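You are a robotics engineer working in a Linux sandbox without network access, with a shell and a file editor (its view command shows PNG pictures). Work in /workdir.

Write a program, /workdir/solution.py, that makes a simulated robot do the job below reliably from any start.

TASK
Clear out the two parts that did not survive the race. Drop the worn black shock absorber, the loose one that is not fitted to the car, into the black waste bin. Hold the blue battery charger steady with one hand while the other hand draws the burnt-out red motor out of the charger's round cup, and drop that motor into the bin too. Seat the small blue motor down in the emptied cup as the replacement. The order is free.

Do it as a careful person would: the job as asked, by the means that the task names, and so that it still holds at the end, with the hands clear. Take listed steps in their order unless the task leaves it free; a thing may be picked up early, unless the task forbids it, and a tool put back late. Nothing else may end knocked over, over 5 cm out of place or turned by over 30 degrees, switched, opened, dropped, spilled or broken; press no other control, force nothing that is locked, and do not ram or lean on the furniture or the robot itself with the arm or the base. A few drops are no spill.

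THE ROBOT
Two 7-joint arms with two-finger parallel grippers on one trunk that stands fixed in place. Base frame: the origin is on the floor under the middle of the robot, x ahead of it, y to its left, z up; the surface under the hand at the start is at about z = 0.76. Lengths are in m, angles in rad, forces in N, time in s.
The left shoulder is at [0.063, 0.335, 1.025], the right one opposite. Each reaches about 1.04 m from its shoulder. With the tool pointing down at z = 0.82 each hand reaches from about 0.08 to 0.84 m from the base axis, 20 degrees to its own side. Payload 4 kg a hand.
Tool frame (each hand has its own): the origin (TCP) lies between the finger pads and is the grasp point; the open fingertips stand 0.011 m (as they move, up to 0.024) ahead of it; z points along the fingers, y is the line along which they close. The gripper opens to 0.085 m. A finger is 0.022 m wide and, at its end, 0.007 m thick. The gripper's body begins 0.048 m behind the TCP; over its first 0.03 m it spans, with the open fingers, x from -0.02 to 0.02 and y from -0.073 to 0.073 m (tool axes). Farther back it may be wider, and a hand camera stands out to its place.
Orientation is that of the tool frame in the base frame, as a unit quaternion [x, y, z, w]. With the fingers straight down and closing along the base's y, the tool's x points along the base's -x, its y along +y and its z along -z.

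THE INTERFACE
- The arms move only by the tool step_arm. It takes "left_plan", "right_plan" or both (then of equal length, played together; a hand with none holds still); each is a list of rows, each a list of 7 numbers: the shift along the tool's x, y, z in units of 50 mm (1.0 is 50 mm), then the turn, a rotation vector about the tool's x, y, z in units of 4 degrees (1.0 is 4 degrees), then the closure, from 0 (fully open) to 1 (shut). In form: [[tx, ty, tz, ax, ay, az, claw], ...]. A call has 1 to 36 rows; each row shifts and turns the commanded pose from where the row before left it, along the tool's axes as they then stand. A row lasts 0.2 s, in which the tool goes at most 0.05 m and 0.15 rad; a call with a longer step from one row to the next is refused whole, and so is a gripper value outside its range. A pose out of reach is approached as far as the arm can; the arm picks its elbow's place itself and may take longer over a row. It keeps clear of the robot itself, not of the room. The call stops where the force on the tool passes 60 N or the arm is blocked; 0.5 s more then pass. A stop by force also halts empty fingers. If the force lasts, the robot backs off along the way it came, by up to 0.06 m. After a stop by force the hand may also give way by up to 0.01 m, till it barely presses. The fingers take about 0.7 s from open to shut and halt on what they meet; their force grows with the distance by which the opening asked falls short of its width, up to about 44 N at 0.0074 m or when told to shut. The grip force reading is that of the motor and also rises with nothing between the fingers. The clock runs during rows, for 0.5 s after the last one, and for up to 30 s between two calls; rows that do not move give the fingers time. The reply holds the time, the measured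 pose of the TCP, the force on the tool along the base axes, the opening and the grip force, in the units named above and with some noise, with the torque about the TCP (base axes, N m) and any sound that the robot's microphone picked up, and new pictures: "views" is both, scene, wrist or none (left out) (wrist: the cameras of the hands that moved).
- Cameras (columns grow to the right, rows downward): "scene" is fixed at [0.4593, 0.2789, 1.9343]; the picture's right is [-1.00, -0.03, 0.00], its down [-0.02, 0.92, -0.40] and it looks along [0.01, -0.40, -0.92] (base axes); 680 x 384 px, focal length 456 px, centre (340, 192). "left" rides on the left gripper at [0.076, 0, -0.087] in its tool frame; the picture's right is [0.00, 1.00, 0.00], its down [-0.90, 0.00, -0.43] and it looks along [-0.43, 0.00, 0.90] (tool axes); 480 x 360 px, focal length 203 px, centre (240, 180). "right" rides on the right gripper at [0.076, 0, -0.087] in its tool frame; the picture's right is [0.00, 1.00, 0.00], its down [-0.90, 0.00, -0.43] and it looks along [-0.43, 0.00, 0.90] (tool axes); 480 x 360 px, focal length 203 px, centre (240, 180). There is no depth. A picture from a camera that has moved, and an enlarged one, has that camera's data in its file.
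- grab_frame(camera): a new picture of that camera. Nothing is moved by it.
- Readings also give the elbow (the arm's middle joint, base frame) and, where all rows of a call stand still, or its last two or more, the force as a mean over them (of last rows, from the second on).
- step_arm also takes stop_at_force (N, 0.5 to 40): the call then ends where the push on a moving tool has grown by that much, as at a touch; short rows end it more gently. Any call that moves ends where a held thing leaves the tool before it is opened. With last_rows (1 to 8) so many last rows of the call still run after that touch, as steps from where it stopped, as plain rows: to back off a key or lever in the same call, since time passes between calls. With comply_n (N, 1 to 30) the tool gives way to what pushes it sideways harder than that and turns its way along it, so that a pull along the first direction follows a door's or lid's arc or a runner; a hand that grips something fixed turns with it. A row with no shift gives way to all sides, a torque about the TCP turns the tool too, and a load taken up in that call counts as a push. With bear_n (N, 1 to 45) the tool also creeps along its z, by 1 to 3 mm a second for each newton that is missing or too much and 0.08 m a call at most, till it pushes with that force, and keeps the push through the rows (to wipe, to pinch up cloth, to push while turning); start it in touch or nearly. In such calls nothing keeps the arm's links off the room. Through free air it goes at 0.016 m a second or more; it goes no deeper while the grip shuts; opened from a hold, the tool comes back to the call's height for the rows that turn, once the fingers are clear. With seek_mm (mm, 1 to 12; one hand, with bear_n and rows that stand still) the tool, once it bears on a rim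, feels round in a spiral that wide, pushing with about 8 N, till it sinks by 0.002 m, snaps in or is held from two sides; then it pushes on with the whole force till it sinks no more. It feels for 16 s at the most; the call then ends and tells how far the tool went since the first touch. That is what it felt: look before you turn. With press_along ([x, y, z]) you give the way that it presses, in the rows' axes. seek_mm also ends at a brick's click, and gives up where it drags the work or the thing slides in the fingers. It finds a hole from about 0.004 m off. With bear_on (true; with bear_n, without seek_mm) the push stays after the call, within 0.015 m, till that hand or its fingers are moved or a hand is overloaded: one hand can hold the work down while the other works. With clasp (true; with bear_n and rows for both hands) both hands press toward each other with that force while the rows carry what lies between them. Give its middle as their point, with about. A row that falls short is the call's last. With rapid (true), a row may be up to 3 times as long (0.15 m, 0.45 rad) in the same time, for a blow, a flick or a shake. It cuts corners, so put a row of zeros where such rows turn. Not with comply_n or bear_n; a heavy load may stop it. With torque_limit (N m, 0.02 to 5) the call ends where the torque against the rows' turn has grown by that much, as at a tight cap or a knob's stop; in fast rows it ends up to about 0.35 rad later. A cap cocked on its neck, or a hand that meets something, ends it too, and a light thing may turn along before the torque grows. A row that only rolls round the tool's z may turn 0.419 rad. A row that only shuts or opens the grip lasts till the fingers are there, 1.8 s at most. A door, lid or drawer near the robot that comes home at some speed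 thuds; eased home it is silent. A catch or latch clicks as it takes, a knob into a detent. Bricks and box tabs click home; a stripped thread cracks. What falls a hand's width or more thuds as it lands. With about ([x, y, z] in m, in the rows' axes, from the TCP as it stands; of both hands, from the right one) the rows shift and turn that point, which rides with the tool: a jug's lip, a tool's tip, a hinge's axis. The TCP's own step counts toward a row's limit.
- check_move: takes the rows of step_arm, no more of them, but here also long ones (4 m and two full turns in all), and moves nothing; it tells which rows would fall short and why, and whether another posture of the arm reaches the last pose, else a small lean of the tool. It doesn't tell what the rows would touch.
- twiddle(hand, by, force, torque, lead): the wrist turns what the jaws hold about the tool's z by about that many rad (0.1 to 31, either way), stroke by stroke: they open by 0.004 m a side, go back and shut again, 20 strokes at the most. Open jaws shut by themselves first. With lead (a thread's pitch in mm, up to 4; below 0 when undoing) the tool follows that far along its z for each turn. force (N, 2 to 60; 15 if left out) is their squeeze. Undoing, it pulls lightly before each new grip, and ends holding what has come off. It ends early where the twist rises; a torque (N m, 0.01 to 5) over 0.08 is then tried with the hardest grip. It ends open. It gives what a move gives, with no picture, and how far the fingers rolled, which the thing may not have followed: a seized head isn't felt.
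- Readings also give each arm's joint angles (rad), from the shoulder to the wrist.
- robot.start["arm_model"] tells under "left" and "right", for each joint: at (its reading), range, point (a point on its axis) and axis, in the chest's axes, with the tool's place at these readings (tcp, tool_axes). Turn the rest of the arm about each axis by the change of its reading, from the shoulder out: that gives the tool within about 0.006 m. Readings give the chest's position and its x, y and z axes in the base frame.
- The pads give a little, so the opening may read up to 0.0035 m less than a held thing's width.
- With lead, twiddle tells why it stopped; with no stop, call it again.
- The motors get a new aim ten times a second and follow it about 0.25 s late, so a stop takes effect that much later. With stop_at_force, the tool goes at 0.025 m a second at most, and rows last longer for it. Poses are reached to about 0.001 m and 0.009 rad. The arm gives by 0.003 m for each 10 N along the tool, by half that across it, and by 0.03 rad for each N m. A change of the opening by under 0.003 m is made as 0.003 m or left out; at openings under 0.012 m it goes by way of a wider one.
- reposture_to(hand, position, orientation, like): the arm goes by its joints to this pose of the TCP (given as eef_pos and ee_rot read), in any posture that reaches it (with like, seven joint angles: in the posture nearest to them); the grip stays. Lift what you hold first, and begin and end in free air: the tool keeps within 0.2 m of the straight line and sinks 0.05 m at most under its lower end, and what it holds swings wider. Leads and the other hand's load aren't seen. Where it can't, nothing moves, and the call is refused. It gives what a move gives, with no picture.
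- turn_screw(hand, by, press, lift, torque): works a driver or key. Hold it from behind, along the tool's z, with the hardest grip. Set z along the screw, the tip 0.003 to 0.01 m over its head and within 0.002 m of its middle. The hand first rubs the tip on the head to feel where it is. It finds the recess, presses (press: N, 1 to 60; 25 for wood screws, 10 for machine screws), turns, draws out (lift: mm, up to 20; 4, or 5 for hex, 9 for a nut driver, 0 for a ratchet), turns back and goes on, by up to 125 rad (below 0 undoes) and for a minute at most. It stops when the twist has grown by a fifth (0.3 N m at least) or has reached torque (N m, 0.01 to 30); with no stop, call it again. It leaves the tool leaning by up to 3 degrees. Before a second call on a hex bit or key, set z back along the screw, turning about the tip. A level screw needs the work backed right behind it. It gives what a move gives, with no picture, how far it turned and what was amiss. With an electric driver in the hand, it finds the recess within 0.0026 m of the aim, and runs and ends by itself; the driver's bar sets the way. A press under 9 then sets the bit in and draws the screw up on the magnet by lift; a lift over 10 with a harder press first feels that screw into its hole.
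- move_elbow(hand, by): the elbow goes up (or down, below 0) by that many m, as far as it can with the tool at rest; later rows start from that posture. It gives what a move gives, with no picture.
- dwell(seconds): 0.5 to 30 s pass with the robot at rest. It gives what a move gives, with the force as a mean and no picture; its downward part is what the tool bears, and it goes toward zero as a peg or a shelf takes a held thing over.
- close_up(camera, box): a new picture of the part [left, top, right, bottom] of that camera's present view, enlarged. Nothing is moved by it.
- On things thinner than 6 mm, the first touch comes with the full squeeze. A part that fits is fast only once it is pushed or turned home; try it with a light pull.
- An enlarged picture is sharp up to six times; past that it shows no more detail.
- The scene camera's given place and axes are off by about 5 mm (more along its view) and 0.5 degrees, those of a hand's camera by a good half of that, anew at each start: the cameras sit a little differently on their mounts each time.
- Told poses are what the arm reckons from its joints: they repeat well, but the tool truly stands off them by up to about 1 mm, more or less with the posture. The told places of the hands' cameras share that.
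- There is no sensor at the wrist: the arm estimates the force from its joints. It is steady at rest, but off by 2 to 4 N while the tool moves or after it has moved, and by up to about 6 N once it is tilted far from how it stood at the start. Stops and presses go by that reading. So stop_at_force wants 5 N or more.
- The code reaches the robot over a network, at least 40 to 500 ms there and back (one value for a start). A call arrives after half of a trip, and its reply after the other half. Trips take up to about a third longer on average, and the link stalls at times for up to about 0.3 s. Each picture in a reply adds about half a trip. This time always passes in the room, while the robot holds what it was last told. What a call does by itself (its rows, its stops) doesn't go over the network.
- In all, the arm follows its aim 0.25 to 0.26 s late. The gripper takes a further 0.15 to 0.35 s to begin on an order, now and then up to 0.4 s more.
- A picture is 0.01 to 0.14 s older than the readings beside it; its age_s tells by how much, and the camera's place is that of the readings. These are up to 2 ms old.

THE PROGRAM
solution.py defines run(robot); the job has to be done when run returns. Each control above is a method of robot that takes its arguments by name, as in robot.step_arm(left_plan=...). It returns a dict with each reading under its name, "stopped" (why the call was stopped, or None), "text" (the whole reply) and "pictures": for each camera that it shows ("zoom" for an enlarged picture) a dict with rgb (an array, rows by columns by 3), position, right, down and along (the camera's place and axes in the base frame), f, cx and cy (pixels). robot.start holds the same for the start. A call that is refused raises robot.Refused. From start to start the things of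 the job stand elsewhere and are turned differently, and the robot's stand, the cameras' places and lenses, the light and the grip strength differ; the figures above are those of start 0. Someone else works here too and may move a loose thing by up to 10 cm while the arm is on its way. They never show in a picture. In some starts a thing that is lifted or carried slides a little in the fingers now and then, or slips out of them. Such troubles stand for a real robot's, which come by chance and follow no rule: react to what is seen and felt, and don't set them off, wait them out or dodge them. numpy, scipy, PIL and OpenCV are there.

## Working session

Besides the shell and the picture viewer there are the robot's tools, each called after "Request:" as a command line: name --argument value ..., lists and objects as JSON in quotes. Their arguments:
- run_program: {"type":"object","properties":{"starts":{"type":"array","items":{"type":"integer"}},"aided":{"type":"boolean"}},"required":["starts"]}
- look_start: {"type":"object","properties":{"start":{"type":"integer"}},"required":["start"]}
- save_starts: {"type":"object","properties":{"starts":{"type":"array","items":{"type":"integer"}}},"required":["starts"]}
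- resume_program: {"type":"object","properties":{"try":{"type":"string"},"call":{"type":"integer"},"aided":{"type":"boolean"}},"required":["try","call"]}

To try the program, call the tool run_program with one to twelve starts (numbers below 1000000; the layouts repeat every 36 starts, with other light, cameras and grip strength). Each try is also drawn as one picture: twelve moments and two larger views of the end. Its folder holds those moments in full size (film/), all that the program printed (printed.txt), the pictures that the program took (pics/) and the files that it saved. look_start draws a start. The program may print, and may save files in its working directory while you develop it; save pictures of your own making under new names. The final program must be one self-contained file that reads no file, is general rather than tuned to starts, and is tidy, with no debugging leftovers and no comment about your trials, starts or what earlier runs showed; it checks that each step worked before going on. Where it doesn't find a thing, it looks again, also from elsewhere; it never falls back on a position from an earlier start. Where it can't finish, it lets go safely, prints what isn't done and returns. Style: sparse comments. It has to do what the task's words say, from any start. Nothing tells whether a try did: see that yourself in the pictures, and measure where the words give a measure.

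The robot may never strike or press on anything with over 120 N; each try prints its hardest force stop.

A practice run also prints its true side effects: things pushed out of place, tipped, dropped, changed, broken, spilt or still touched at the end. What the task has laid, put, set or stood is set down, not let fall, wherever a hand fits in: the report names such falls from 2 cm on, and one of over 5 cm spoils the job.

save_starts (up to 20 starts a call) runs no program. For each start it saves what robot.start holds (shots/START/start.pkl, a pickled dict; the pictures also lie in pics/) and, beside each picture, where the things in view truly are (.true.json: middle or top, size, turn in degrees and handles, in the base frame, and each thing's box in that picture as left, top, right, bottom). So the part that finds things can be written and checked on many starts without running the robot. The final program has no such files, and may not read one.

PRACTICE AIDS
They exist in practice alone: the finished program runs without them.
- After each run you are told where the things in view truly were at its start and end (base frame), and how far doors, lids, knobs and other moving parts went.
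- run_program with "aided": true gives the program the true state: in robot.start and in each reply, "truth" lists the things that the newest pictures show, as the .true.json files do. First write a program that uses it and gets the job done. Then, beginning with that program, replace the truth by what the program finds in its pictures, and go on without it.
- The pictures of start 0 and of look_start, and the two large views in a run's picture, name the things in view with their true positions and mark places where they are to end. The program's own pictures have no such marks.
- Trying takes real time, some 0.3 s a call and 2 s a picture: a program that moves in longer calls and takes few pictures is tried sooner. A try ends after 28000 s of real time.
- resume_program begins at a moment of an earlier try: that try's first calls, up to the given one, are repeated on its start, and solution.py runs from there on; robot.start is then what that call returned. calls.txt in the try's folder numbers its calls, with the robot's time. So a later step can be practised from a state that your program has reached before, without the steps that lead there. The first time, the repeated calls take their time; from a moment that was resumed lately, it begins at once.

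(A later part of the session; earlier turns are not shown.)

View /workdir/v/scenes0.png

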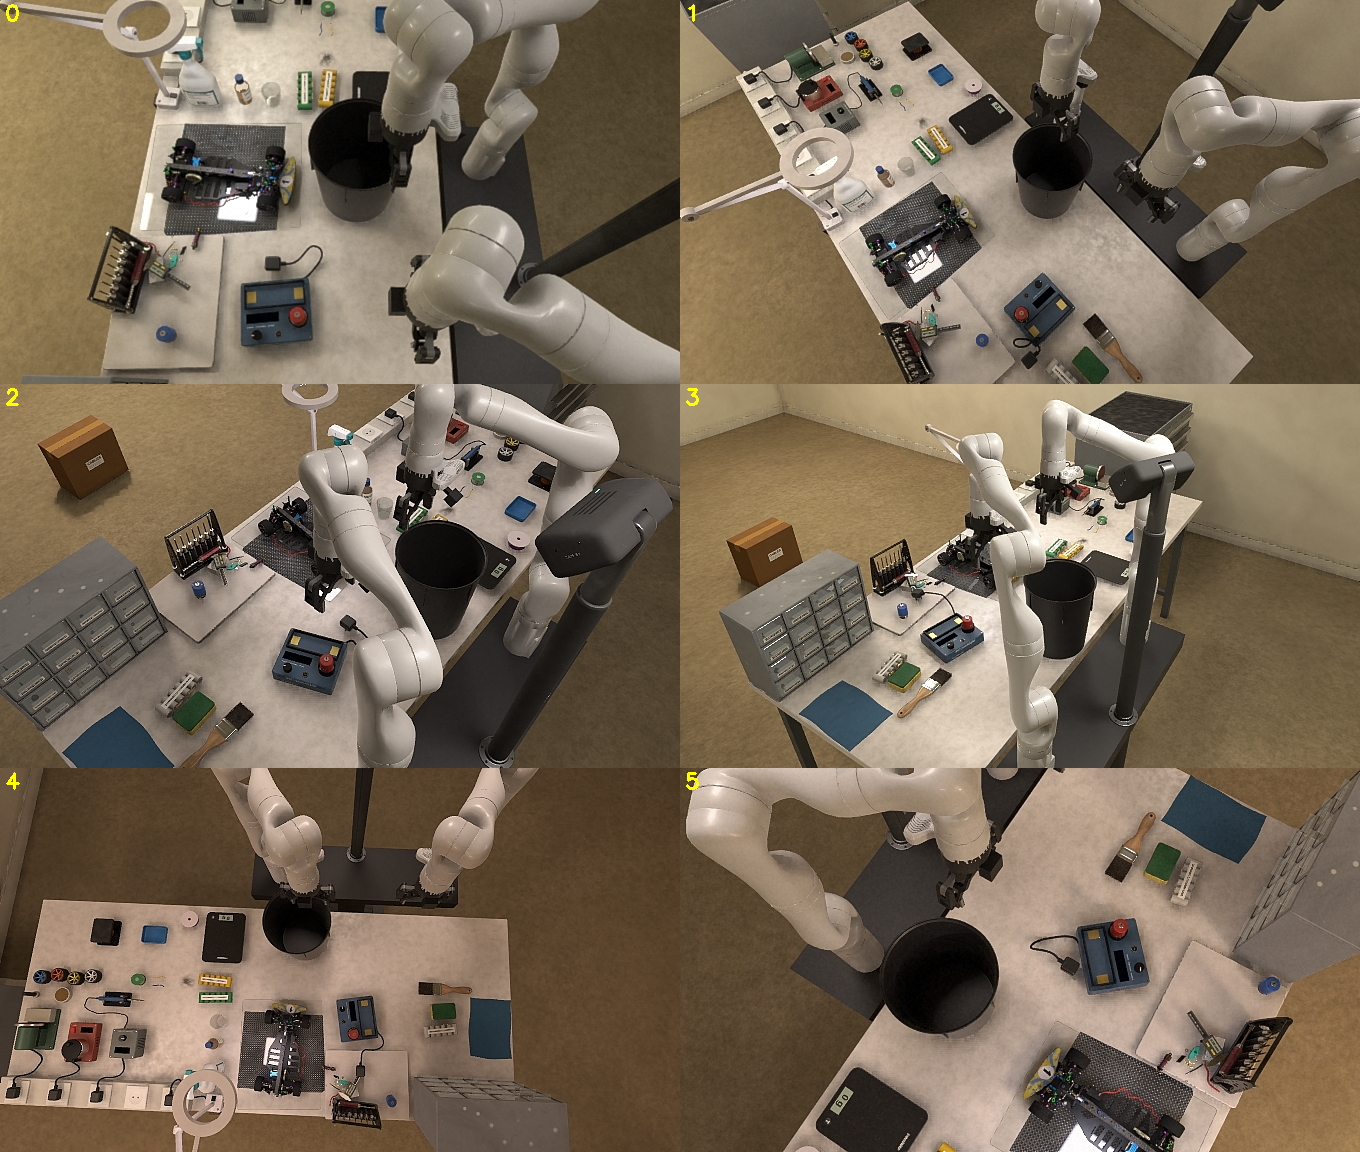

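View /workdir/v/scenes1.png

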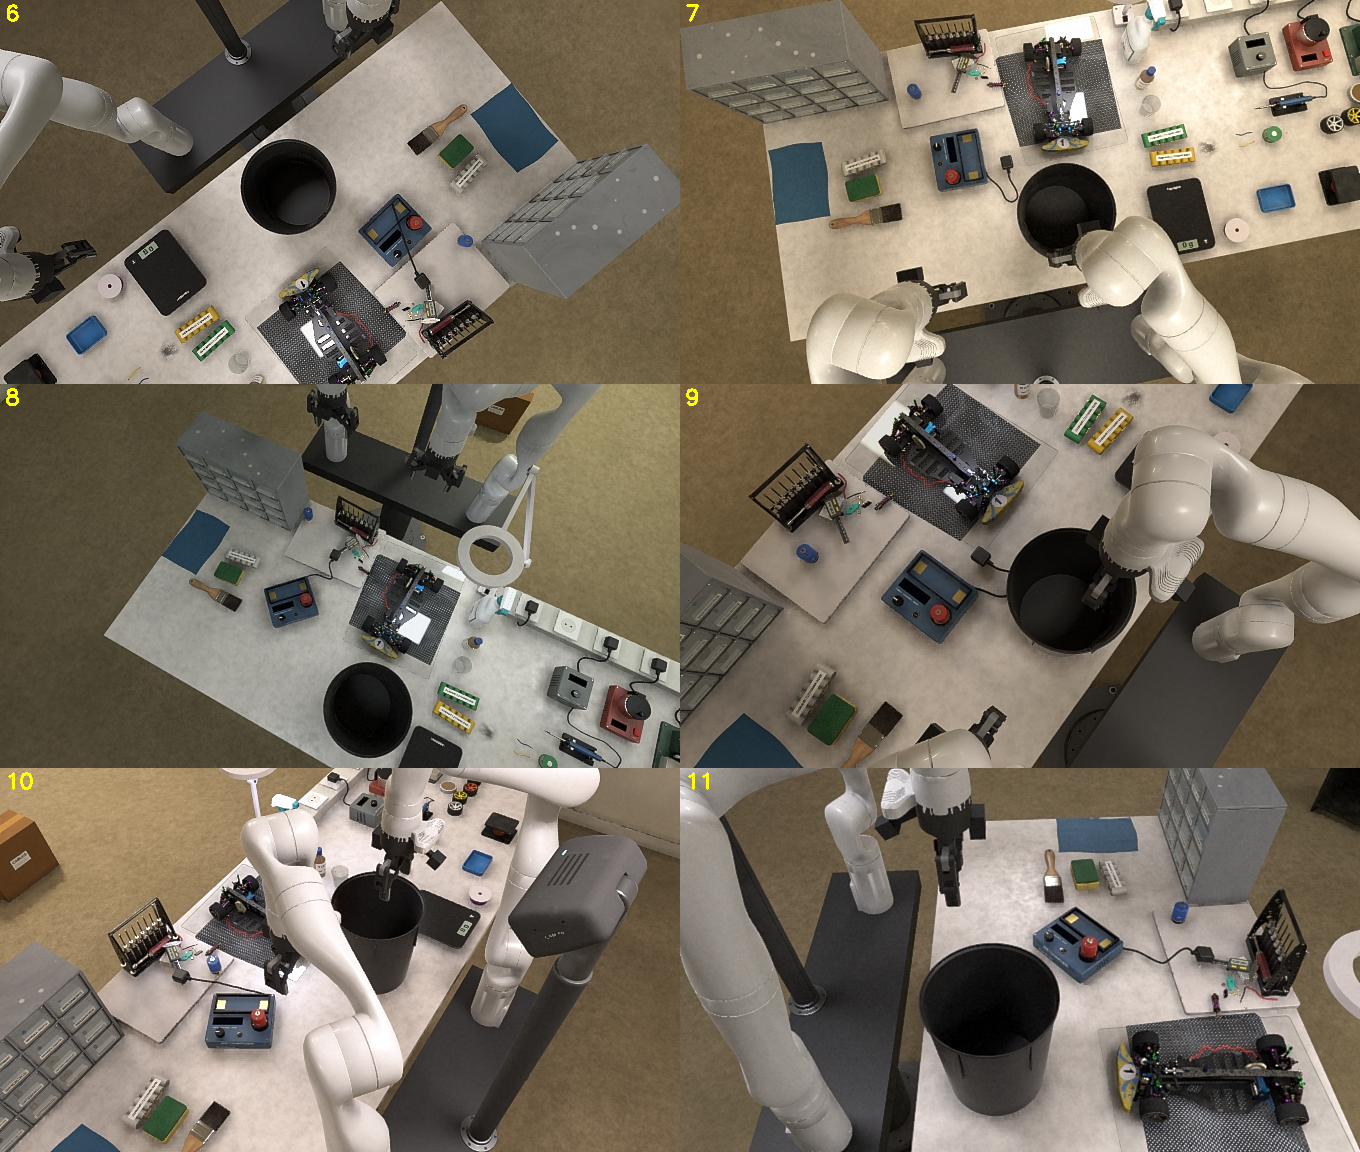

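View /workdir/v/scenes2.png

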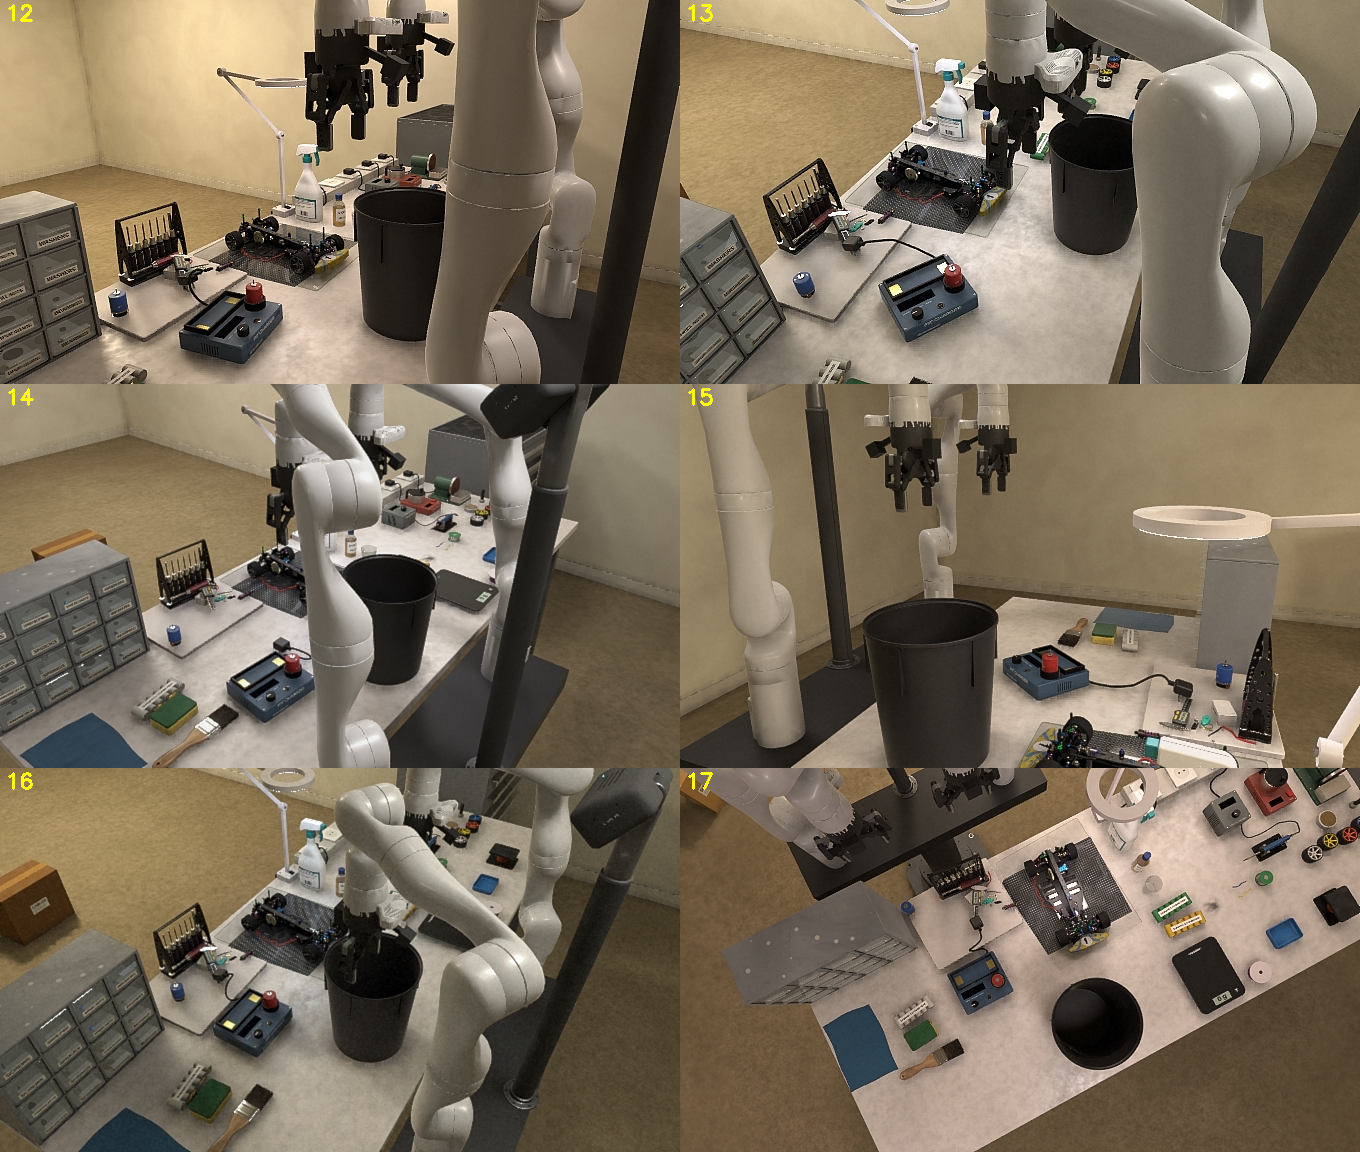

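View /workdir/v/scenes3.png

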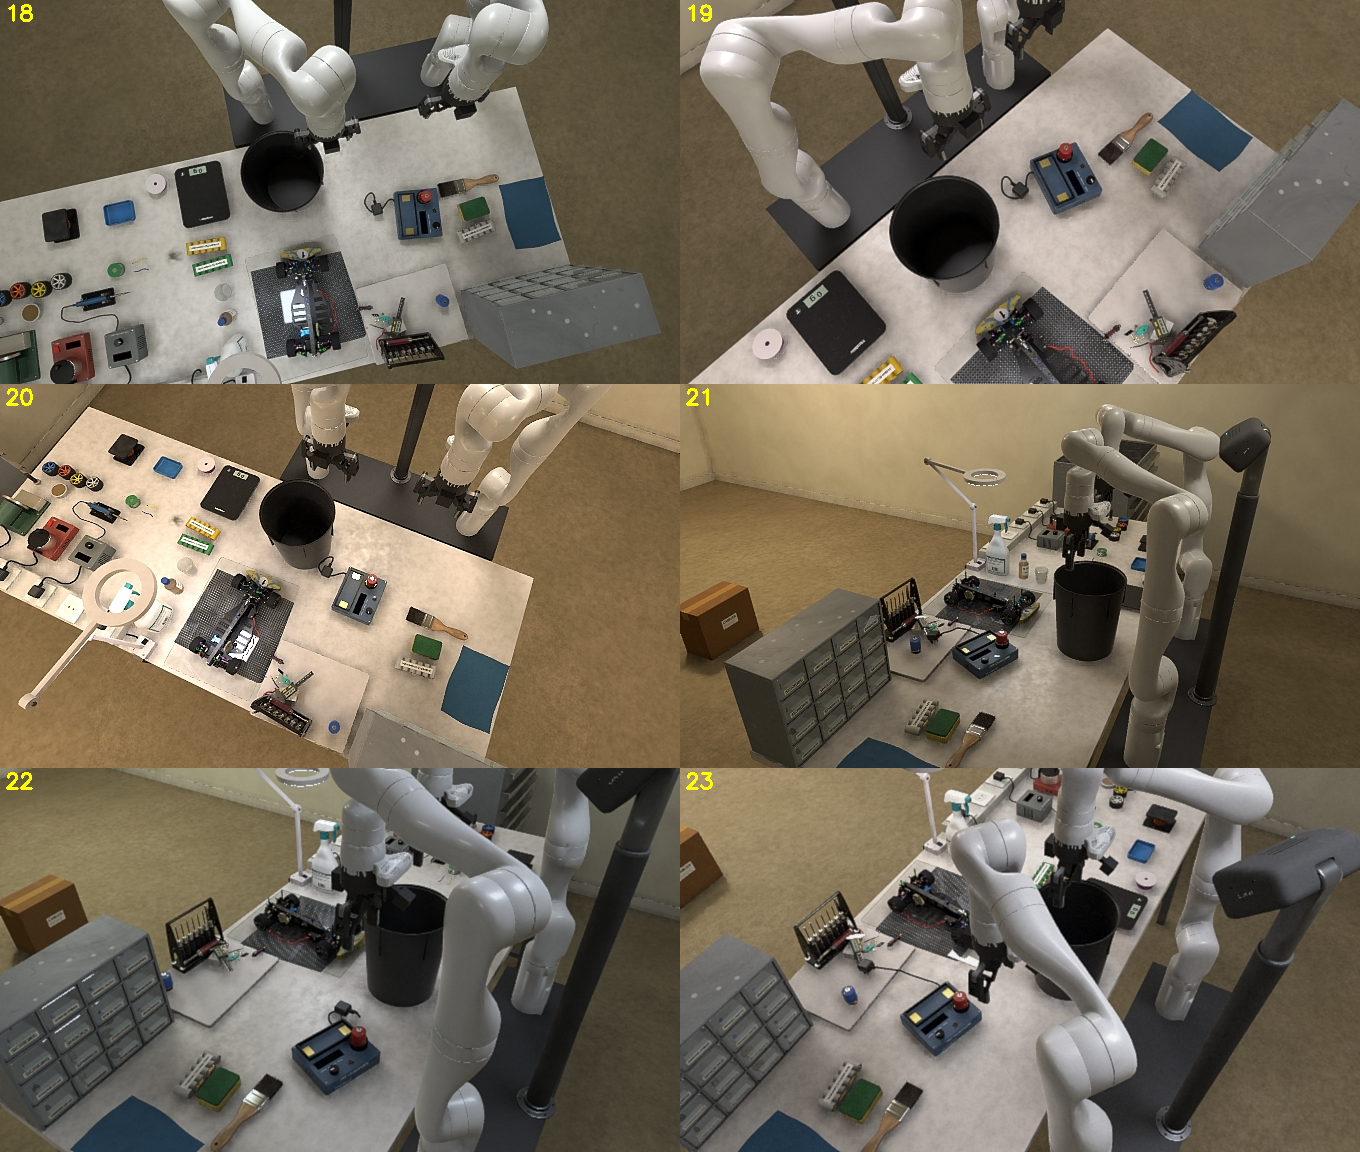

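View /workdir/v/scenes4.png

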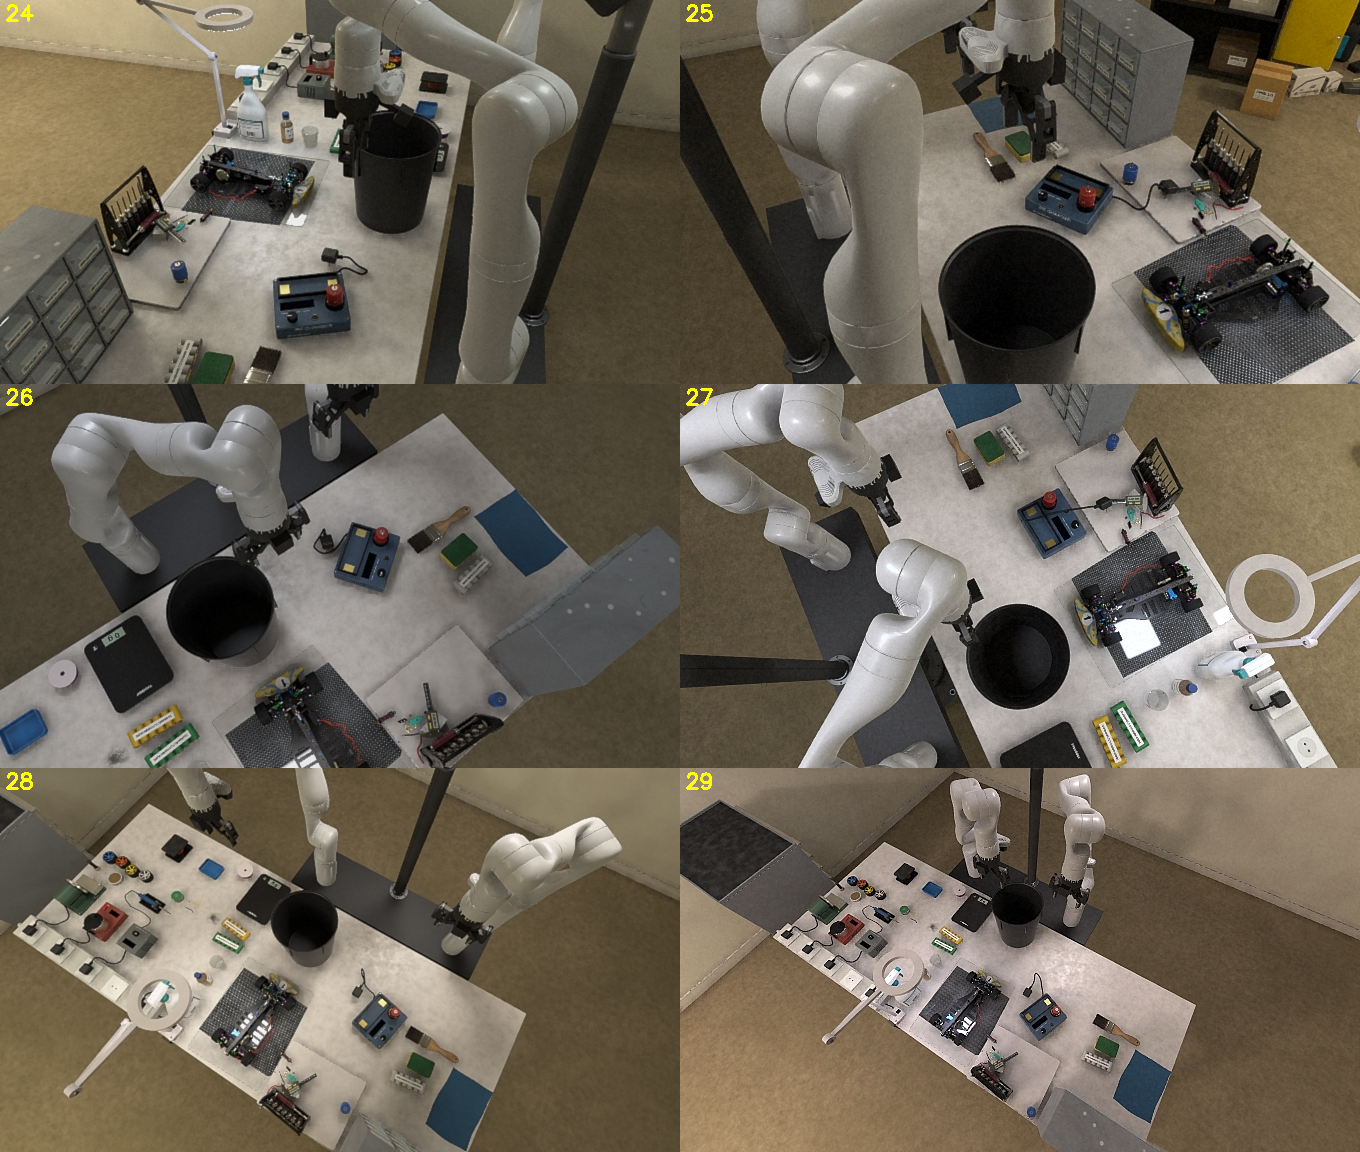

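View /workdir/v/scenes5.png

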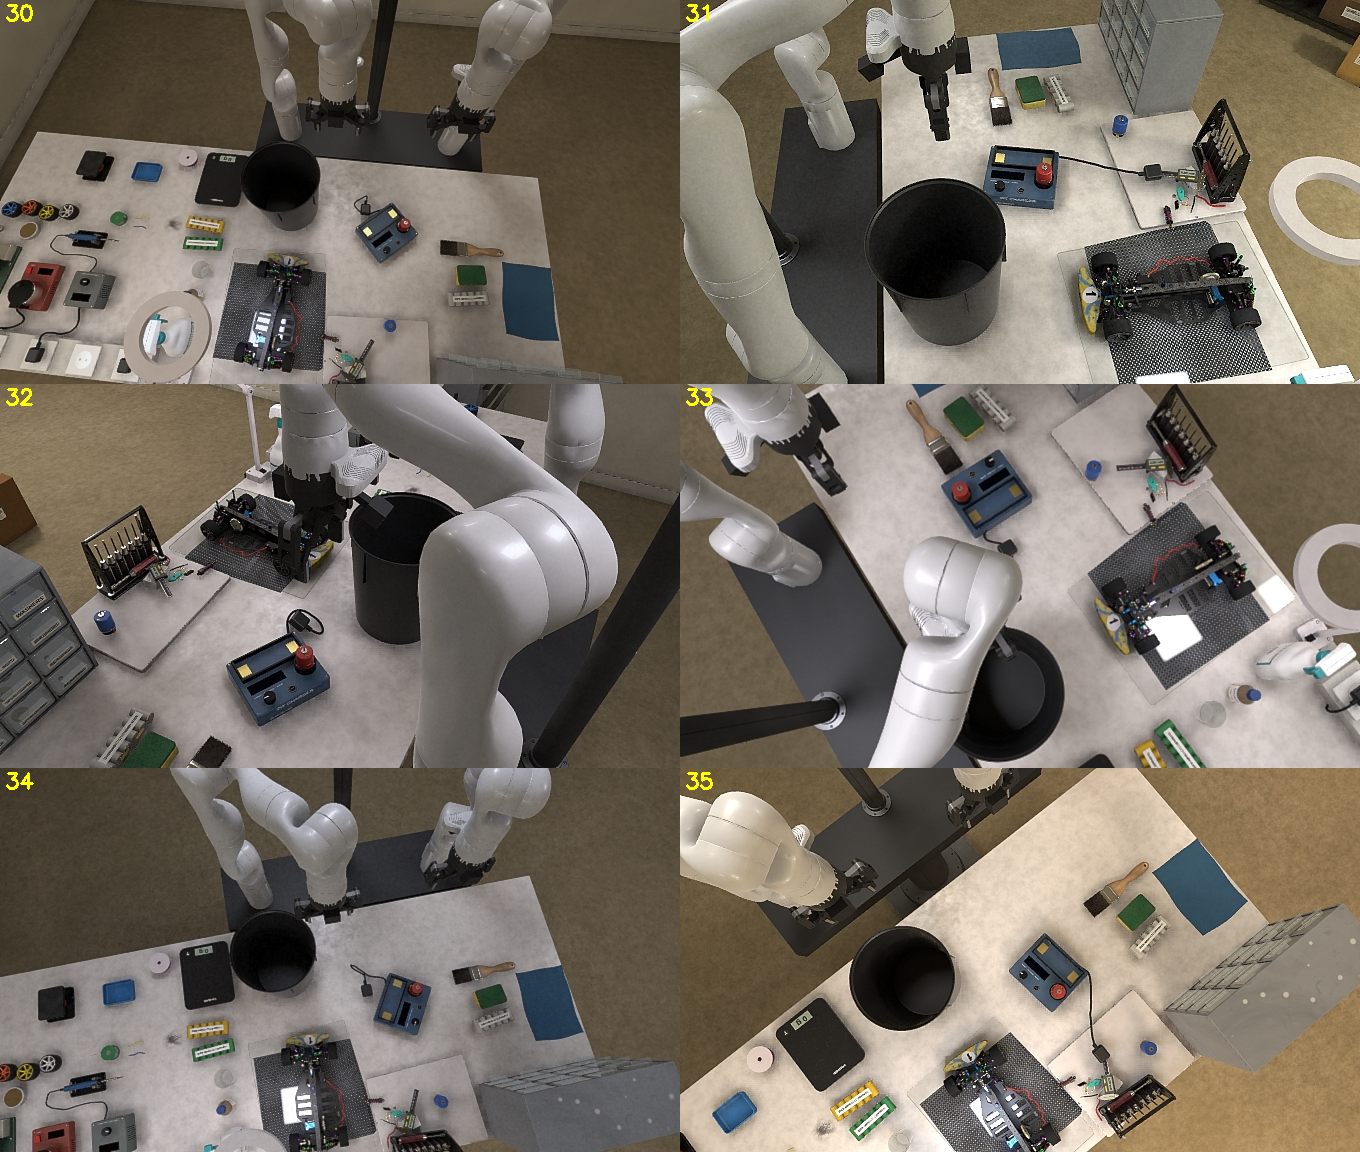

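```bash
cd /workdir && python3 -c "
import pickle,json,numpy as np
for s in range(40):
    d=pickle.load(open(f'shots/{s}/start.pkl','rb'))
    print(s,d['left_eef_pos'],d['left_ee_rot'],d['right_eef_pos'],d['right_ee_rot'],d['chest position'], np.round(d['left_joint angles'],1), np.round(d['right_joint angles'],1))
"
```

```text
0 [0.3367, 0.168, 1.2207] [0.0, 1.0, 0.0, 0.0] [0.3628, -0.0989, 1.2211] [-0.001, 1.0, 0.0, 0.0] [-0.0, 0.0, 1.0249] [ 0.5  0.   0.   1.3 -0.   1.8  2.6] [ 0.6  0.2 -0.1  1.1  0.   1.9  2.5]
1 [0.3444, 0.1514, 1.2211] [0.0, 1.0, 0.0, 0.0] [0.3555, -0.1228, 1.2207] [0.0, 1.0, 0.0, 0.0] [0.0, -0.0001, 1.0248] [ 0.3  0.1 -0.2  1.2  0.   1.8  2.6] [ 0.6  0.1 -0.   1.1  0.   1.9  2.5]
2 [0.3452, 0.15, 1.2209] [0.0, 1.0, 0.0, 0.0] [0.3512, -0.1338, 1.2212] [0.0, 1.0, 0.001, 0.0] [-0.0, -0.0001, 1.0249] [ 0.6  0.1 -0.   1.2  0.   1.8  2.6] [ 0.5  0.1 -0.1  1.2  0.   1.9  2.5]
3 [0.3575, 0.1189, 1.2451] [0.0, 1.0, 0.0, 0.002] [0.3299, -0.18, 1.2431] [-0.001, 1.0, 0.001, 0.0] [-0.0002, -0.0001, 1.025] [ 0.4  0.2 -0.2  1.   0.   1.9  2.5] [ 0.5  0.  -0.   1.2 -0.   1.9  2.6]
4 [0.3357, 0.1699, 1.2208] [0.0, 1.0, 0.0, 0.0] [0.3475, -0.1441, 1.2211] [0.0, 1.0, 0.0, 0.0] [0.0, 0.0, 1.025] [ 0.5  0.  -0.   1.3  0.   1.8  2.6] [ 0.6  0.1 -0.   1.2  0.   1.8  2.6]
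5 [0.3436, 0.153, 1.2207] [0.0, 1.0, 0.001, 0.0] [0.3371, -0.1667, 1.2411] [0.0, 1.0, 0.0, 0.0] [-0.0001, -0.0001, 1.0247] [0.6 0.1 0.  1.2 0.  1.8 2.6] [0.5 0.1 0.  1.2 0.  1.9 2.6]
6 [0.3303, 0.1799, 1.2497] [0.001, 1.0, 0.0, 0.0] [0.3208, -0.5635, 1.2212] [0.0, 1.0, 0.0, 0.0] [0.0001, 0.0, 1.0247] [ 0.5  0.   0.   1.2 -0.   1.9  2.6] [-0.1  0.1  0.7  1.2 -0.1  1.9 -2.3]
7 [0.3355, 0.1696, 1.2533] [0.001, 1.0, -0.001, 0.002] [0.3543, -0.1266, 1.2212] [0.0, 1.0, 0.0, 0.0] [0.0001, 0.0001, 1.0247] [ 0.5  0.1 -0.   1.1  0.   2.   2.6] [ 0.6  0.1 -0.1  1.1  0.   1.9  2.5]
8 [0.3584, 0.1138, 1.221] [0.001, 1.0, 0.0, 0.0] [0.3202, -0.1979, 1.221] [0.0, 1.0, 0.0, 0.0] [0.0002, -0.0, 1.025] [ 0.5  0.2 -0.2  1.1  0.   1.9  2.5] [ 0.9 -0.   0.4  1.3  0.   1.8  2.7]
9 [0.3422, 0.1555, 1.2203] [0.0, 1.0, 0.0, -0.001] [0.3306, -0.1776, 1.221] [-0.001, 1.0, 0.001, 0.0] [-0.0, -0.0001, 1.0248] [ 0.5  0.1 -0.1  1.2  0.   1.8  2.6] [ 0.5  0.   0.   1.3 -0.   1.8  2.6]
10 [0.3623, 0.1035, 1.2202] [0.0, 1.0, 0.001, 0.0] [0.3196, -0.1976, 1.2213] [-0.001, 1.0, 0.0, 0.0] [0.0001, -0.0, 1.0248] [ 0.6  0.2 -0.1  1.1  0.   1.9  2.5] [ 1.9 -0.2  1.2  1.3  0.2  1.9  2.4]
11 [0.3518, 0.1331, 1.2201] [0.0, 1.0, 0.001, -0.001] [0.351, -0.1351, 1.2212] [0.001, 1.0, 0.0, 0.0] [0.0001, 0.0001, 1.0249] [0.6 0.1 0.  1.2 0.  1.9 2.6] [ 0.5  0.1 -0.1  1.2  0.   1.9  2.5]
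12 [0.318, 0.2005, 1.221] [0.001, 1.0, 0.0, 0.0] [0.362, -0.1026, 1.2441] [0.001, 1.0, 0.0, 0.0] [-0.0001, -0.0, 1.0247] [ 0.7 -0.   0.2  1.3  0.   1.8  2.7] [ 0.6  0.2 -0.1  1.   0.   2.   2.5]
13 [0.3633, 0.0967, 1.221] [0.0, 1.0, 0.0, 0.0] [0.3532, -0.1297, 1.2209] [0.0, 1.0, 0.0, 0.0] [0.0001, -0.0001, 1.0247] [ 0.6  0.2 -0.   1.1  0.   1.9  2.5] [ 0.6  0.1 -0.   1.2  0.   1.9  2.5]
14 [0.354, 0.128, 1.2538] [0.0, 1.0, 0.0, 0.0] [0.3636, -0.0968, 1.2497] [0.0, 1.0, 0.001, 0.001] [-0.0002, -0.0001, 1.0248] [ 0.5  0.2 -0.2  1.   0.   2.   2.5] [ 0.6  0.2 -0.   0.9  0.   2.   2.5]
15 [0.3561, 0.1216, 1.2208] [0.0, 1.0, 0.0, 0.0] [0.3267, -0.1862, 1.221] [0.0, 1.0, 0.0, 0.0] [0.0, 0.0001, 1.0249] [ 0.5  0.2 -0.1  1.1  0.   1.9  2.5] [0.5 0.  0.  1.3 0.  1.8 2.7]
16 [0.297, 0.2307, 1.2209] [-0.001, 1.0, -0.001, 0.0] [0.3558, -0.1229, 1.2211] [0.001, 1.0, 0.0, 0.0] [-0.0001, -0.0001, 1.0249] [ 1.1 -0.2  0.6  1.4  0.1  1.9  2.6] [ 0.6  0.1 -0.   1.1  0.   1.9  2.5]
17 [0.3566, 0.12, 1.2206] [0.0, 1.0, 0.0, -0.001] [0.3509, -0.1342, 1.2205] [-0.001, 1.0, 0.0, -0.001] [0.0001, -0.0002, 1.0249] [ 0.6  0.2 -0.1  1.1  0.   1.9  2.5] [ 0.6  0.1  0.   1.2 -0.   1.9  2.6]
18 [0.3431, 0.1546, 1.2212] [0.001, 1.0, 0.0, 0.0] [0.3526, -0.1309, 1.2212] [0.0, 1.0, 0.0, 0.0] [-0.0001, 0.0002, 1.0249] [ 0.5  0.1 -0.1  1.2  0.   1.8  2.6] [ 0.5  0.1 -0.1  1.2  0.   1.9  2.5]
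19 [0.3107, 0.2119, 1.2215] [0.0, 1.0, 0.0, 0.001] [0.3727, -0.0526, 1.221] [0.0, 1.0, 0.002, 0.0] [-0.0001, 0.0001, 1.0248] [ 0.5 -0.1  0.   1.4  0.   1.8  2.7] [ 0.7  0.3 -0.   0.9  0.   1.9  2.4]
20 [0.3375, 0.1644, 1.2209] [0.001, 1.0, 0.0, -0.001] [0.3535, -0.1266, 1.2209] [-0.001, 1.0, 0.0, 0.0] [-0.0002, -0.0001, 1.0248] [ 0.5  0.1 -0.   1.2  0.   1.8  2.6] [ 0.6  0.1 -0.   1.2  0.   1.9  2.5]
21 [0.3309, 0.1796, 1.2211] [0.0, 1.0, 0.0, 0.0] [0.353, -0.1298, 1.2207] [0.0, 1.0, -0.001, 0.0] [-0.0001, -0.0, 1.0248] [0.5 0.  0.  1.3 0.  1.8 2.6] [ 0.5  0.1 -0.1  1.2  0.   1.9  2.5]
22 [0.3218, 0.1948, 1.2214] [0.0, 1.0, -0.001, 0.0] [0.3462, -0.1485, 1.2214] [0.0, 1.0, 0.0, 0.001] [0.0001, -0.0001, 1.0248] [ 0.8 -0.   0.3  1.3  0.   1.8  2.7] [ 0.6  0.1 -0.   1.2  0.   1.8  2.6]
23 [0.3548, 0.1258, 1.2212] [0.001, 1.0, -0.001, 0.0] [0.3426, -0.156, 1.2207] [0.0, 1.0, 0.0, 0.0] [-0.0, -0.0, 1.0247] [ 0.4  0.1 -0.2  1.1  0.   1.9  2.5] [ 0.5  0.1 -0.   1.2  0.   1.8  2.6]
24 [0.3476, 0.1445, 1.221] [0.0, 1.0, 0.0, 0.0] [0.334, -0.5476, 1.2211] [0.0, 1.0, 0.001, 0.0] [-0.0, -0.0, 1.0248] [ 0.4  0.1 -0.2  1.2  0.   1.8  2.5] [-0.3  0.1  0.5  1.2 -0.1  1.9 -2.4]
25 [0.3504, 0.136, 1.2207] [0.002, 1.0, 0.0, -0.002] [0.357, -0.1185, 1.221] [-0.002, 1.0, 0.0, 0.0] [-0.0, -0.0002, 1.0249] [ 0.4  0.1 -0.2  1.2  0.   1.9  2.5] [ 0.6  0.2 -0.   1.1  0.   1.9  2.5]
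26 [0.3049, 0.2202, 1.221] [0.0, 1.0, 0.0, 0.0] [0.456, -0.0522, 1.2212] [0.0, 1.0, 0.0, -0.001] [0.0001, 0.0001, 1.025] [ 0.8 -0.1  0.4  1.4  0.   1.8  2.7] [ 0.6  0.5 -0.   0.6  0.   2.   2.5]
27 [0.3278, 0.1836, 1.2211] [0.002, 1.0, 0.0, 0.0] [0.3665, -0.0847, 1.2211] [0.0, 1.0, 0.001, 0.0] [0.0002, -0.0001, 1.0248] [0.6 0.  0.1 1.3 0.  1.8 2.6] [ 0.7  0.2 -0.   1.   0.   1.9  2.5]
28 [0.291, 0.2395, 1.2549] [-0.002, 1.0, -0.001, 0.0] [0.3575, -0.5134, 1.2208] [0.0, 1.0, 0.0, 0.0] [0.0, -0.0001, 1.0247] [ 1.2 -0.2  0.6  1.3  0.1  2.   2.6] [ 0.   0.1  0.7  1.2 -0.1  1.9 -2.5]
29 [0.302, 0.3469, 1.2209] [0.0, 1.0, 0.0, 0.0] [0.3706, 0.0644, 1.2215] [0.001, 1.0, 0.005, 0.004] [-0.0001, 0.0001, 1.0246] [-1.5 -0.3 -0.9  1.4 -0.2  1.9 -2.6] [ 0.9  0.6  0.1  0.5 -0.1  2.1  2.3]
30 [0.3281, 0.1845, 1.2208] [0.0, 1.0, 0.0, 0.0] [0.3629, -0.0992, 1.2539] [-0.001, 1.0, 0.0, 0.001] [0.0001, -0.0, 1.0249] [ 0.5  0.  -0.   1.3  0.   1.8  2.6] [ 0.6  0.2 -0.   0.9  0.   2.   2.5]
31 [0.3348, 0.1715, 1.221] [0.0, 1.0, 0.0, 0.0] [0.3632, -0.0999, 1.2209] [0.002, 1.0, 0.0, 0.0] [0.0002, -0.0002, 1.0247] [0.5 0.  0.  1.3 0.  1.8 2.6] [ 0.6  0.2 -0.1  1.1  0.   1.9  2.5]
32 [0.3444, 0.1511, 1.2209] [0.001, 1.0, 0.0, 0.0] [0.364, -0.0949, 1.221] [0.0, 1.0, 0.0, 0.0] [-0.0001, 0.0002, 1.0246] [ 0.5  0.1 -0.1  1.2  0.   1.8  2.6] [ 0.6  0.2 -0.1  1.1  0.   1.9  2.5]
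33 [0.2907, 0.2396, 1.2737] [-0.002, 1.0, 0.0, -0.001] [0.3676, -0.0795, 1.2211] [-0.001, 1.0, 0.0, 0.0] [0.0001, -0.0002, 1.0248] [ 1.2 -0.1  0.7  1.2  0.1  2.   2.6] [ 0.6  0.2 -0.1  1.   0.   1.9  2.4]
34 [0.3312, 0.1787, 1.221] [0.0, 1.0, 0.0, 0.0] [0.3566, -0.1205, 1.2211] [0.0, 1.0, 0.0, 0.0] [0.0001, 0.0001, 1.0249] [ 0.5  0.  -0.   1.3  0.   1.8  2.6] [ 0.6  0.1 -0.   1.1  0.   1.9  2.5]
35 [0.3457, 0.1472, 1.2203] [0.001, 1.0, 0.0, 0.0] [0.3411, -0.1577, 1.25] [0.0, 1.0, -0.001, -0.001] [0.0, -0.0001, 1.025] [ 0.5  0.1 -0.1  1.2  0.   1.8  2.6] [ 0.5  0.1 -0.   1.1  0.   2.   2.6]
36 [0.3506, 0.1381, 1.2212] [0.0, 1.0, 0.0, 0.0] [0.3605, -0.1073, 1.2212] [0.0, 1.0, 0.0, 0.0] [0.0, -0.0001, 1.025] [ 0.4  0.1 -0.2  1.2  0.   1.9  2.5] [ 0.6  0.2 -0.   1.1  0.   1.9  2.5]
37 [0.34, 0.1618, 1.2213] [0.0, 1.0, 0.0, 0.0] [0.3567, -0.119, 1.2542] [0.0, 1.0, 0.0, 0.0] [-0.0001, 0.0001, 1.0248] [ 0.6  0.1  0.   1.2 -0.   1.8  2.6] [ 0.5  0.2 -0.1  1.   0.   2.   2.5]
38 [0.3394, 0.1631, 1.2416] [0.0, 1.0, 0.0, 0.0] [0.3645, -0.0959, 1.246] [0.001, 1.0, 0.0, 0.0] [0.0002, -0.0, 1.0249] [ 0.5  0.1 -0.1  1.2  0.   1.9  2.6] [ 0.7  0.2  0.   1.  -0.   2.   2.5]
39 [0.3596, 0.1107, 1.2206] [0.0, 1.0, 0.001, -0.001] [0.3308, -0.1793, 1.2209] [0.0, 1.0, 0.0, 0.0] [0.0, 0.0001, 1.0248] [ 0.5  0.2 -0.2  1.1  0.   1.9  2.5] [ 0.5  0.  -0.   1.3  0.   1.8  2.6]
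```

```bash
mkdir -p /workdir/dev && cd /workdir && cat > dev/base0.py <<'EOF'
import numpy as np, cv2, pickle, time, os
from scipy.spatial.transform import Rotation as Rot

def tool_rot(az, tilt, roll=0.0):
    """z leans by tilt toward azimuth az; camera (x) on the outer/upper side at roll 0."""
    R = np.array([[1., 0, 0], [0, -1, 0], [0, 0, -1]])
    return Rot.from_euler('z', az).as_matrix() @ Rot.from_euler('y', -tilt).as_matrix() @ R @ Rot.from_euler('z', roll).as_matrix()

class Bot:
    def __init__(s, robot):
        s.r = robot; s.last = robot.start; s.claw = {'left': 0., 'right': 0.}
    def pose(s, h):
        return np.array(s.last[h + '_eef_pos']), Rot.from_quat(s.last[h + '_ee_rot']).as_matrix()
    def rows(s, h, p1, R1, step=0.04, turn=0.14):
        p0, R0 = s.pose(h)
        rv = Rot.from_matrix(R0.T @ R1).as_rotvec()
        n = max(1, int(np.ceil(max(np.linalg.norm(p1 - p0) / step, np.linalg.norm(rv) / turn))))
        out = []
        for i in range(n):
            R = R0 @ Rot.from_rotvec(rv * i / n).as_matrix()
            out.append(list(R.T @ (p1 - p0) / n / 0.05) + list(np.degrees(rv / n) / 4) + [s.claw[h]])
        return [[float(v) for v in r] for r in out]
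    def go(s, h, p1, R1, step=0.04, turn=0.14, views='none', **kw):
        rows = s.rows(h, np.array(p1, float), R1, step, turn)
        for i in range(0, len(rows), 36):
            s.last = s.r.step_arm(**{h + '_plan': rows[i:i + 36]}, views=views, **kw)
            if s.last['stopped']: print('STOPPED', s.last['stopped']); break
        p, R = s.pose(h)
        print(h, 'go', np.round(p1, 4), 'err', np.round((p - p1) * 1000, 1), round(np.degrees(Rot.from_matrix(R.T @ R1).magnitude()), 2), 'q', s.last[h + '_joint angles'], 'F', s.last[h + '_force'], 't', s.last['t'])
        return s.last
    def grip(s, h, c, **kw):
        s.claw[h] = c
        s.last = s.r.step_arm(**{h + '_plan': [[0, 0, 0, 0, 0, 0, c]]}, views='none', **kw)
        print(h, 'grip', c, s.last[h + '_width'], s.last[h + '_finger_force'], s.last['t'])
        return s.last
EOF
cat dev/base0.py > solution.py && cat >> solution.py <<'EOF'

def run(robot):
    b = Bot(robot)
    print(robot.start.get('truth'))
    print(os.getcwd())
    r = robot.close_up(camera='scene', box=[380, 230, 493, 294+60])
    print(r['text']); print({k: v for k, v in r['pictures']['zoom'].items() if k != 'rgb'}, r['pictures']['zoom']['rgb'].shape)
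    h = 'left'
    p, R = b.pose(h)
    b.go(h, [0.45, 0.2, 1.15], tool_rot(np.radians(-90), 0))
    print(b.last['text'])
    b.go(h, [0.58, 0.11, 0.95], tool_rot(np.radians(-20), np.radians(25)), views='both')
    r = robot.close_up(camera='left', box=[120, 90, 360, 270])
    print(r['text']); print({k: v for k, v in r['pictures']['zoom'].items() if k != 'rgb'}, r['pictures']['zoom']['rgb'].shape)
    r = robot.close_up(camera='scene', box=[200, 200, 440, 380])
    b.go(h, [0.50, 0.12, 0.90], tool_rot(np.radians(-20), np.radians(65)), views='wrist')
    r = robot.close_up(camera='left', box=[120, 90, 360, 270])
    b.go(h, [0.6, 0.12, 1.0], tool_rot(np.radians(-20), np.radians(35)))
    b.go(h, [0.80, -0.06, 0.90], tool_rot(np.radians(-28), np.radians(35)), views='both')
    r = robot.close_up(camera='left', box=[160, 120, 320, 240])
    b.go(h, [0.83, 0.17, 0.90], tool_rot(np.radians(-12), np.radians(45)), views='both')
    r = robot.close_up(camera='left', box=[160, 120, 320, 240])
    r = robot.check_move(left_plan=[[0, 0, 8, 0, 0, 0, 0]])
    print(r)
EOF
```

```text
(no output)
```

Request:
run_program --starts '[0]' --aided true

```text
start 0: the program ran to its end; ended at 18 s after 13 calls; force stops 0; side effects: none; picture: runs/003_start0/film.png
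truly, at the start (base frame, m): shock absorber middle [0.834, -0.078, 0.781], turned -90.0 degrees; waste bin middle [0.415, -0.238, 0.895], turned -76.0 degrees; battery charger middle [0.609, 0.106, 0.79], turned -174.0 degrees; electric motor middle [0.552, 0.121, 0.829], turned -174.0 degrees; electric motor middle [0.864, 0.167, 0.8], turned -70.0 degrees; charger motor cup top [0.552, 0.121, 0.802], turned -174.0 degrees
truly, at the end (base frame, m): shock absorber middle [0.834, -0.078, 0.781], turned -90.0 degrees; waste bin middle [0.415, -0.238, 0.895], turned -76.0 degrees; battery charger middle [0.609, 0.106, 0.79], turned -174.0 degrees; electric motor middle [0.552, 0.121, 0.829], turned -174.0 degrees; electric motor middle [0.864, 0.167, 0.8], turned -70.0 degrees; charger motor cup top [0.552, 0.121, 0.802], turned -174.0 degrees; motor shaft middle [0.864, 0.167, 0.807], turned to -0.0 degrees (shut 0.0, open 360.0); plastic pit board middle [0.89, 0.077, 0.767], turned -90.0 degrees; upper bearings drawer middle [0.93, 0.319, 0.862], slid to 0.0 (shut 0.0, open 0.125); hex driver middle [0.987, 0.089, 0.849], turned -95.0 degrees; digital caliper middle [0.884, 0.013, 0.805], turned -90.0 degrees; hex driver middle [0.985, 0.069, 0.849], turned -95.0 degrees; upper washers drawer middle [0.93, 0.319, 1.008], slid to 0.0 (shut 0.0, open 0.125); hex driver middle [0.983, 0.048, 0.849], turned -95.0 degrees; lower bearings drawer middle [0.93, 0.319, 0.789], slid to 0.0 (shut 0.0, open 0.125); small sealed box middle [0.919, 0.011, 0.786], turned -90.0 degrees
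truly, parts that move: charger start key slides from 0 (shut) to 2 (open) mm: -0 at the start, -0 to -0 on the way, -0 at the end; charger mode dial turns from 0 (shut) to 120 (open) degrees: 0 at the start, 0 to 0 on the way, 0 at the end; front right car wheel turns from 0 (shut) to 360 (open) degrees: -0 at the start, -0 to -0 on the way, -0 at the end; motor shaft turns from 0 (shut) to 360 (open) degrees: -0 at the start, -0 to -0 on the way, -0 at the end; front suspension arm turns from 0 (shut) to 6 (open) degrees: -0 at the start, -0 to -0 on the way, -0 at the end; upper bearings drawer slides from 0 (shut) to 125 (open) mm: 0 at the start, 0 to 0 on the way, 0 at the end; upper washers drawer slides from 0 (shut) to 125 (open) mm: 0 at the start, 0 to 0 on the way, 0 at the end; lower bearings drawer slides from 0 (shut) to 125 (open) mm: 0 at the start, 0 to 0 on the way, 0 at the end
clear posture reaches the last pose from here)', 'truth': [{'name': 'shock absorber', 'centre': [0.834, -0.078, 0.781], 'size': [0.061, 0.022, 0.016], 'yaw': -90.0, 'tilt': 0, 'foot_top_z': [0.773, 0.789]}, {'name': 'waste bin', 'centre': [0.415, -0.238, 0.895], 'size': [0.24, 0.24, 0.27], 'yaw': -76.0, 'tilt': 0, 'foot_top_z': [0.76, 1.03]}, {'name': 'battery charger', 'centre': [0.609, 0.106, 0.79], 'size': [0.17, 0.15, 0.06], 'yaw': -174.0, 'tilt': 0, 'foot_top_z': [0.76, 0.82]}, {'name': 'electric motor', 'centre': [0.552, 0.121, 0.829], 'size': [0.036, 0.036, 0.054], 'yaw': -174.0, 'tilt': 0, 'foot_top_z': [0.802, 0.856]}, {'name': 'electric motor', 'centre': [0.864, 0.167, 0.8], 'size': [0.036, 0.036, 0.054], 'yaw': -70.0, 'tilt': 0, 'foot_top_z': [0.773, 0.827]}, {'name': 'charger motor cup', 'top': [0.552, 0.121, 0.802], 'size': [0.04, 0.04], 'yaw': -174.0}, {'name': 'motor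 shaft', 'centre': [0.864, 0.167, 0.807], 'moves': 'turns', 'axis': [0.0, 0.0, 1.0], 'pivot': [0.864, 0.167, 0.803], 'now': -0.0, 'shut_open': [0.0, 360.0]}, {'name': 'plastic pit board', 'centre': [0.89, 0.077, 0.767], 'size': [0.34, 0.275, 0.013], 'yaw': -90.0, 'tilt': 0, 'foot_top_z': [0.76, 0.773]}, {'name': 'upper bearings drawer', 'centre': [0.93, 0.319, 0.862], 'handles': [[0.847, 0.319, 0.877]], 'moves': 'slides', 'axis': [-1.0, 0.0, 0.0], 'now': 0.0, 'shut_open': [0.0, 0.125]}, {'name': 'hex driver', 'centre': [0.987, 0.089, 0.849], 'size': [0.017, 0.017, 0.143], 'yaw': -95.0, 'tilt': 0, 'foot_top_z': [0.778, 0.921]}, {'name': 'digital caliper', 'centre': [0.884, 0.013, 0.805], 'size': [0.1, 0.126, 0.013], 'yaw': -90.0, 'tilt': 0, 'foot_top_z': [0.798, 0.811]}, {'name': 'hex driver', 'centre': [0.985, 0.069, 0.849], 'size': [0.017, 0.017, 0.143], 'yaw': -95.0, 'tilt': 0, 'foot_top_z': [0.778, 0.921]}, {'name': 'upper washers drawer', 'centre': [0.93, 0.319, 1.008], 'handles': [[0.847, 0.319, 1.023]], 'moves': 'slides', 'axis': [-1.0, 0.0, 0.0], 'now': 0.0, 'shut_open': [0.0, 0.125]}, {'name': 'hex driver', 'centre': [0.983, 0.048, 0.849], 'size': [0.017, 0.017, 0.143], 'yaw': -95.0, 'tilt': 0, 'foot_top_z': [0.778, 0.921]}, {'name': 'lower bearings drawer', 'centre': [0.93, 0.319, 0.789], 'handles': [[0.847, 0.319, 0.804]], 'moves': 'slides', 'axis': [-1.0, 0.0, 0.0], 'now': 0.0, 'shut_open': [0.0, 0.125]}, {'name': 'small sealed box', 'centre': [0.919, 0.011, 0.786], 'size': [0.069, 0.049, 0.025], 'yaw': -90.0, 'tilt': 0, 'foot_top_z': [0.773, 0.798]}], 'pictures': {}}
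```

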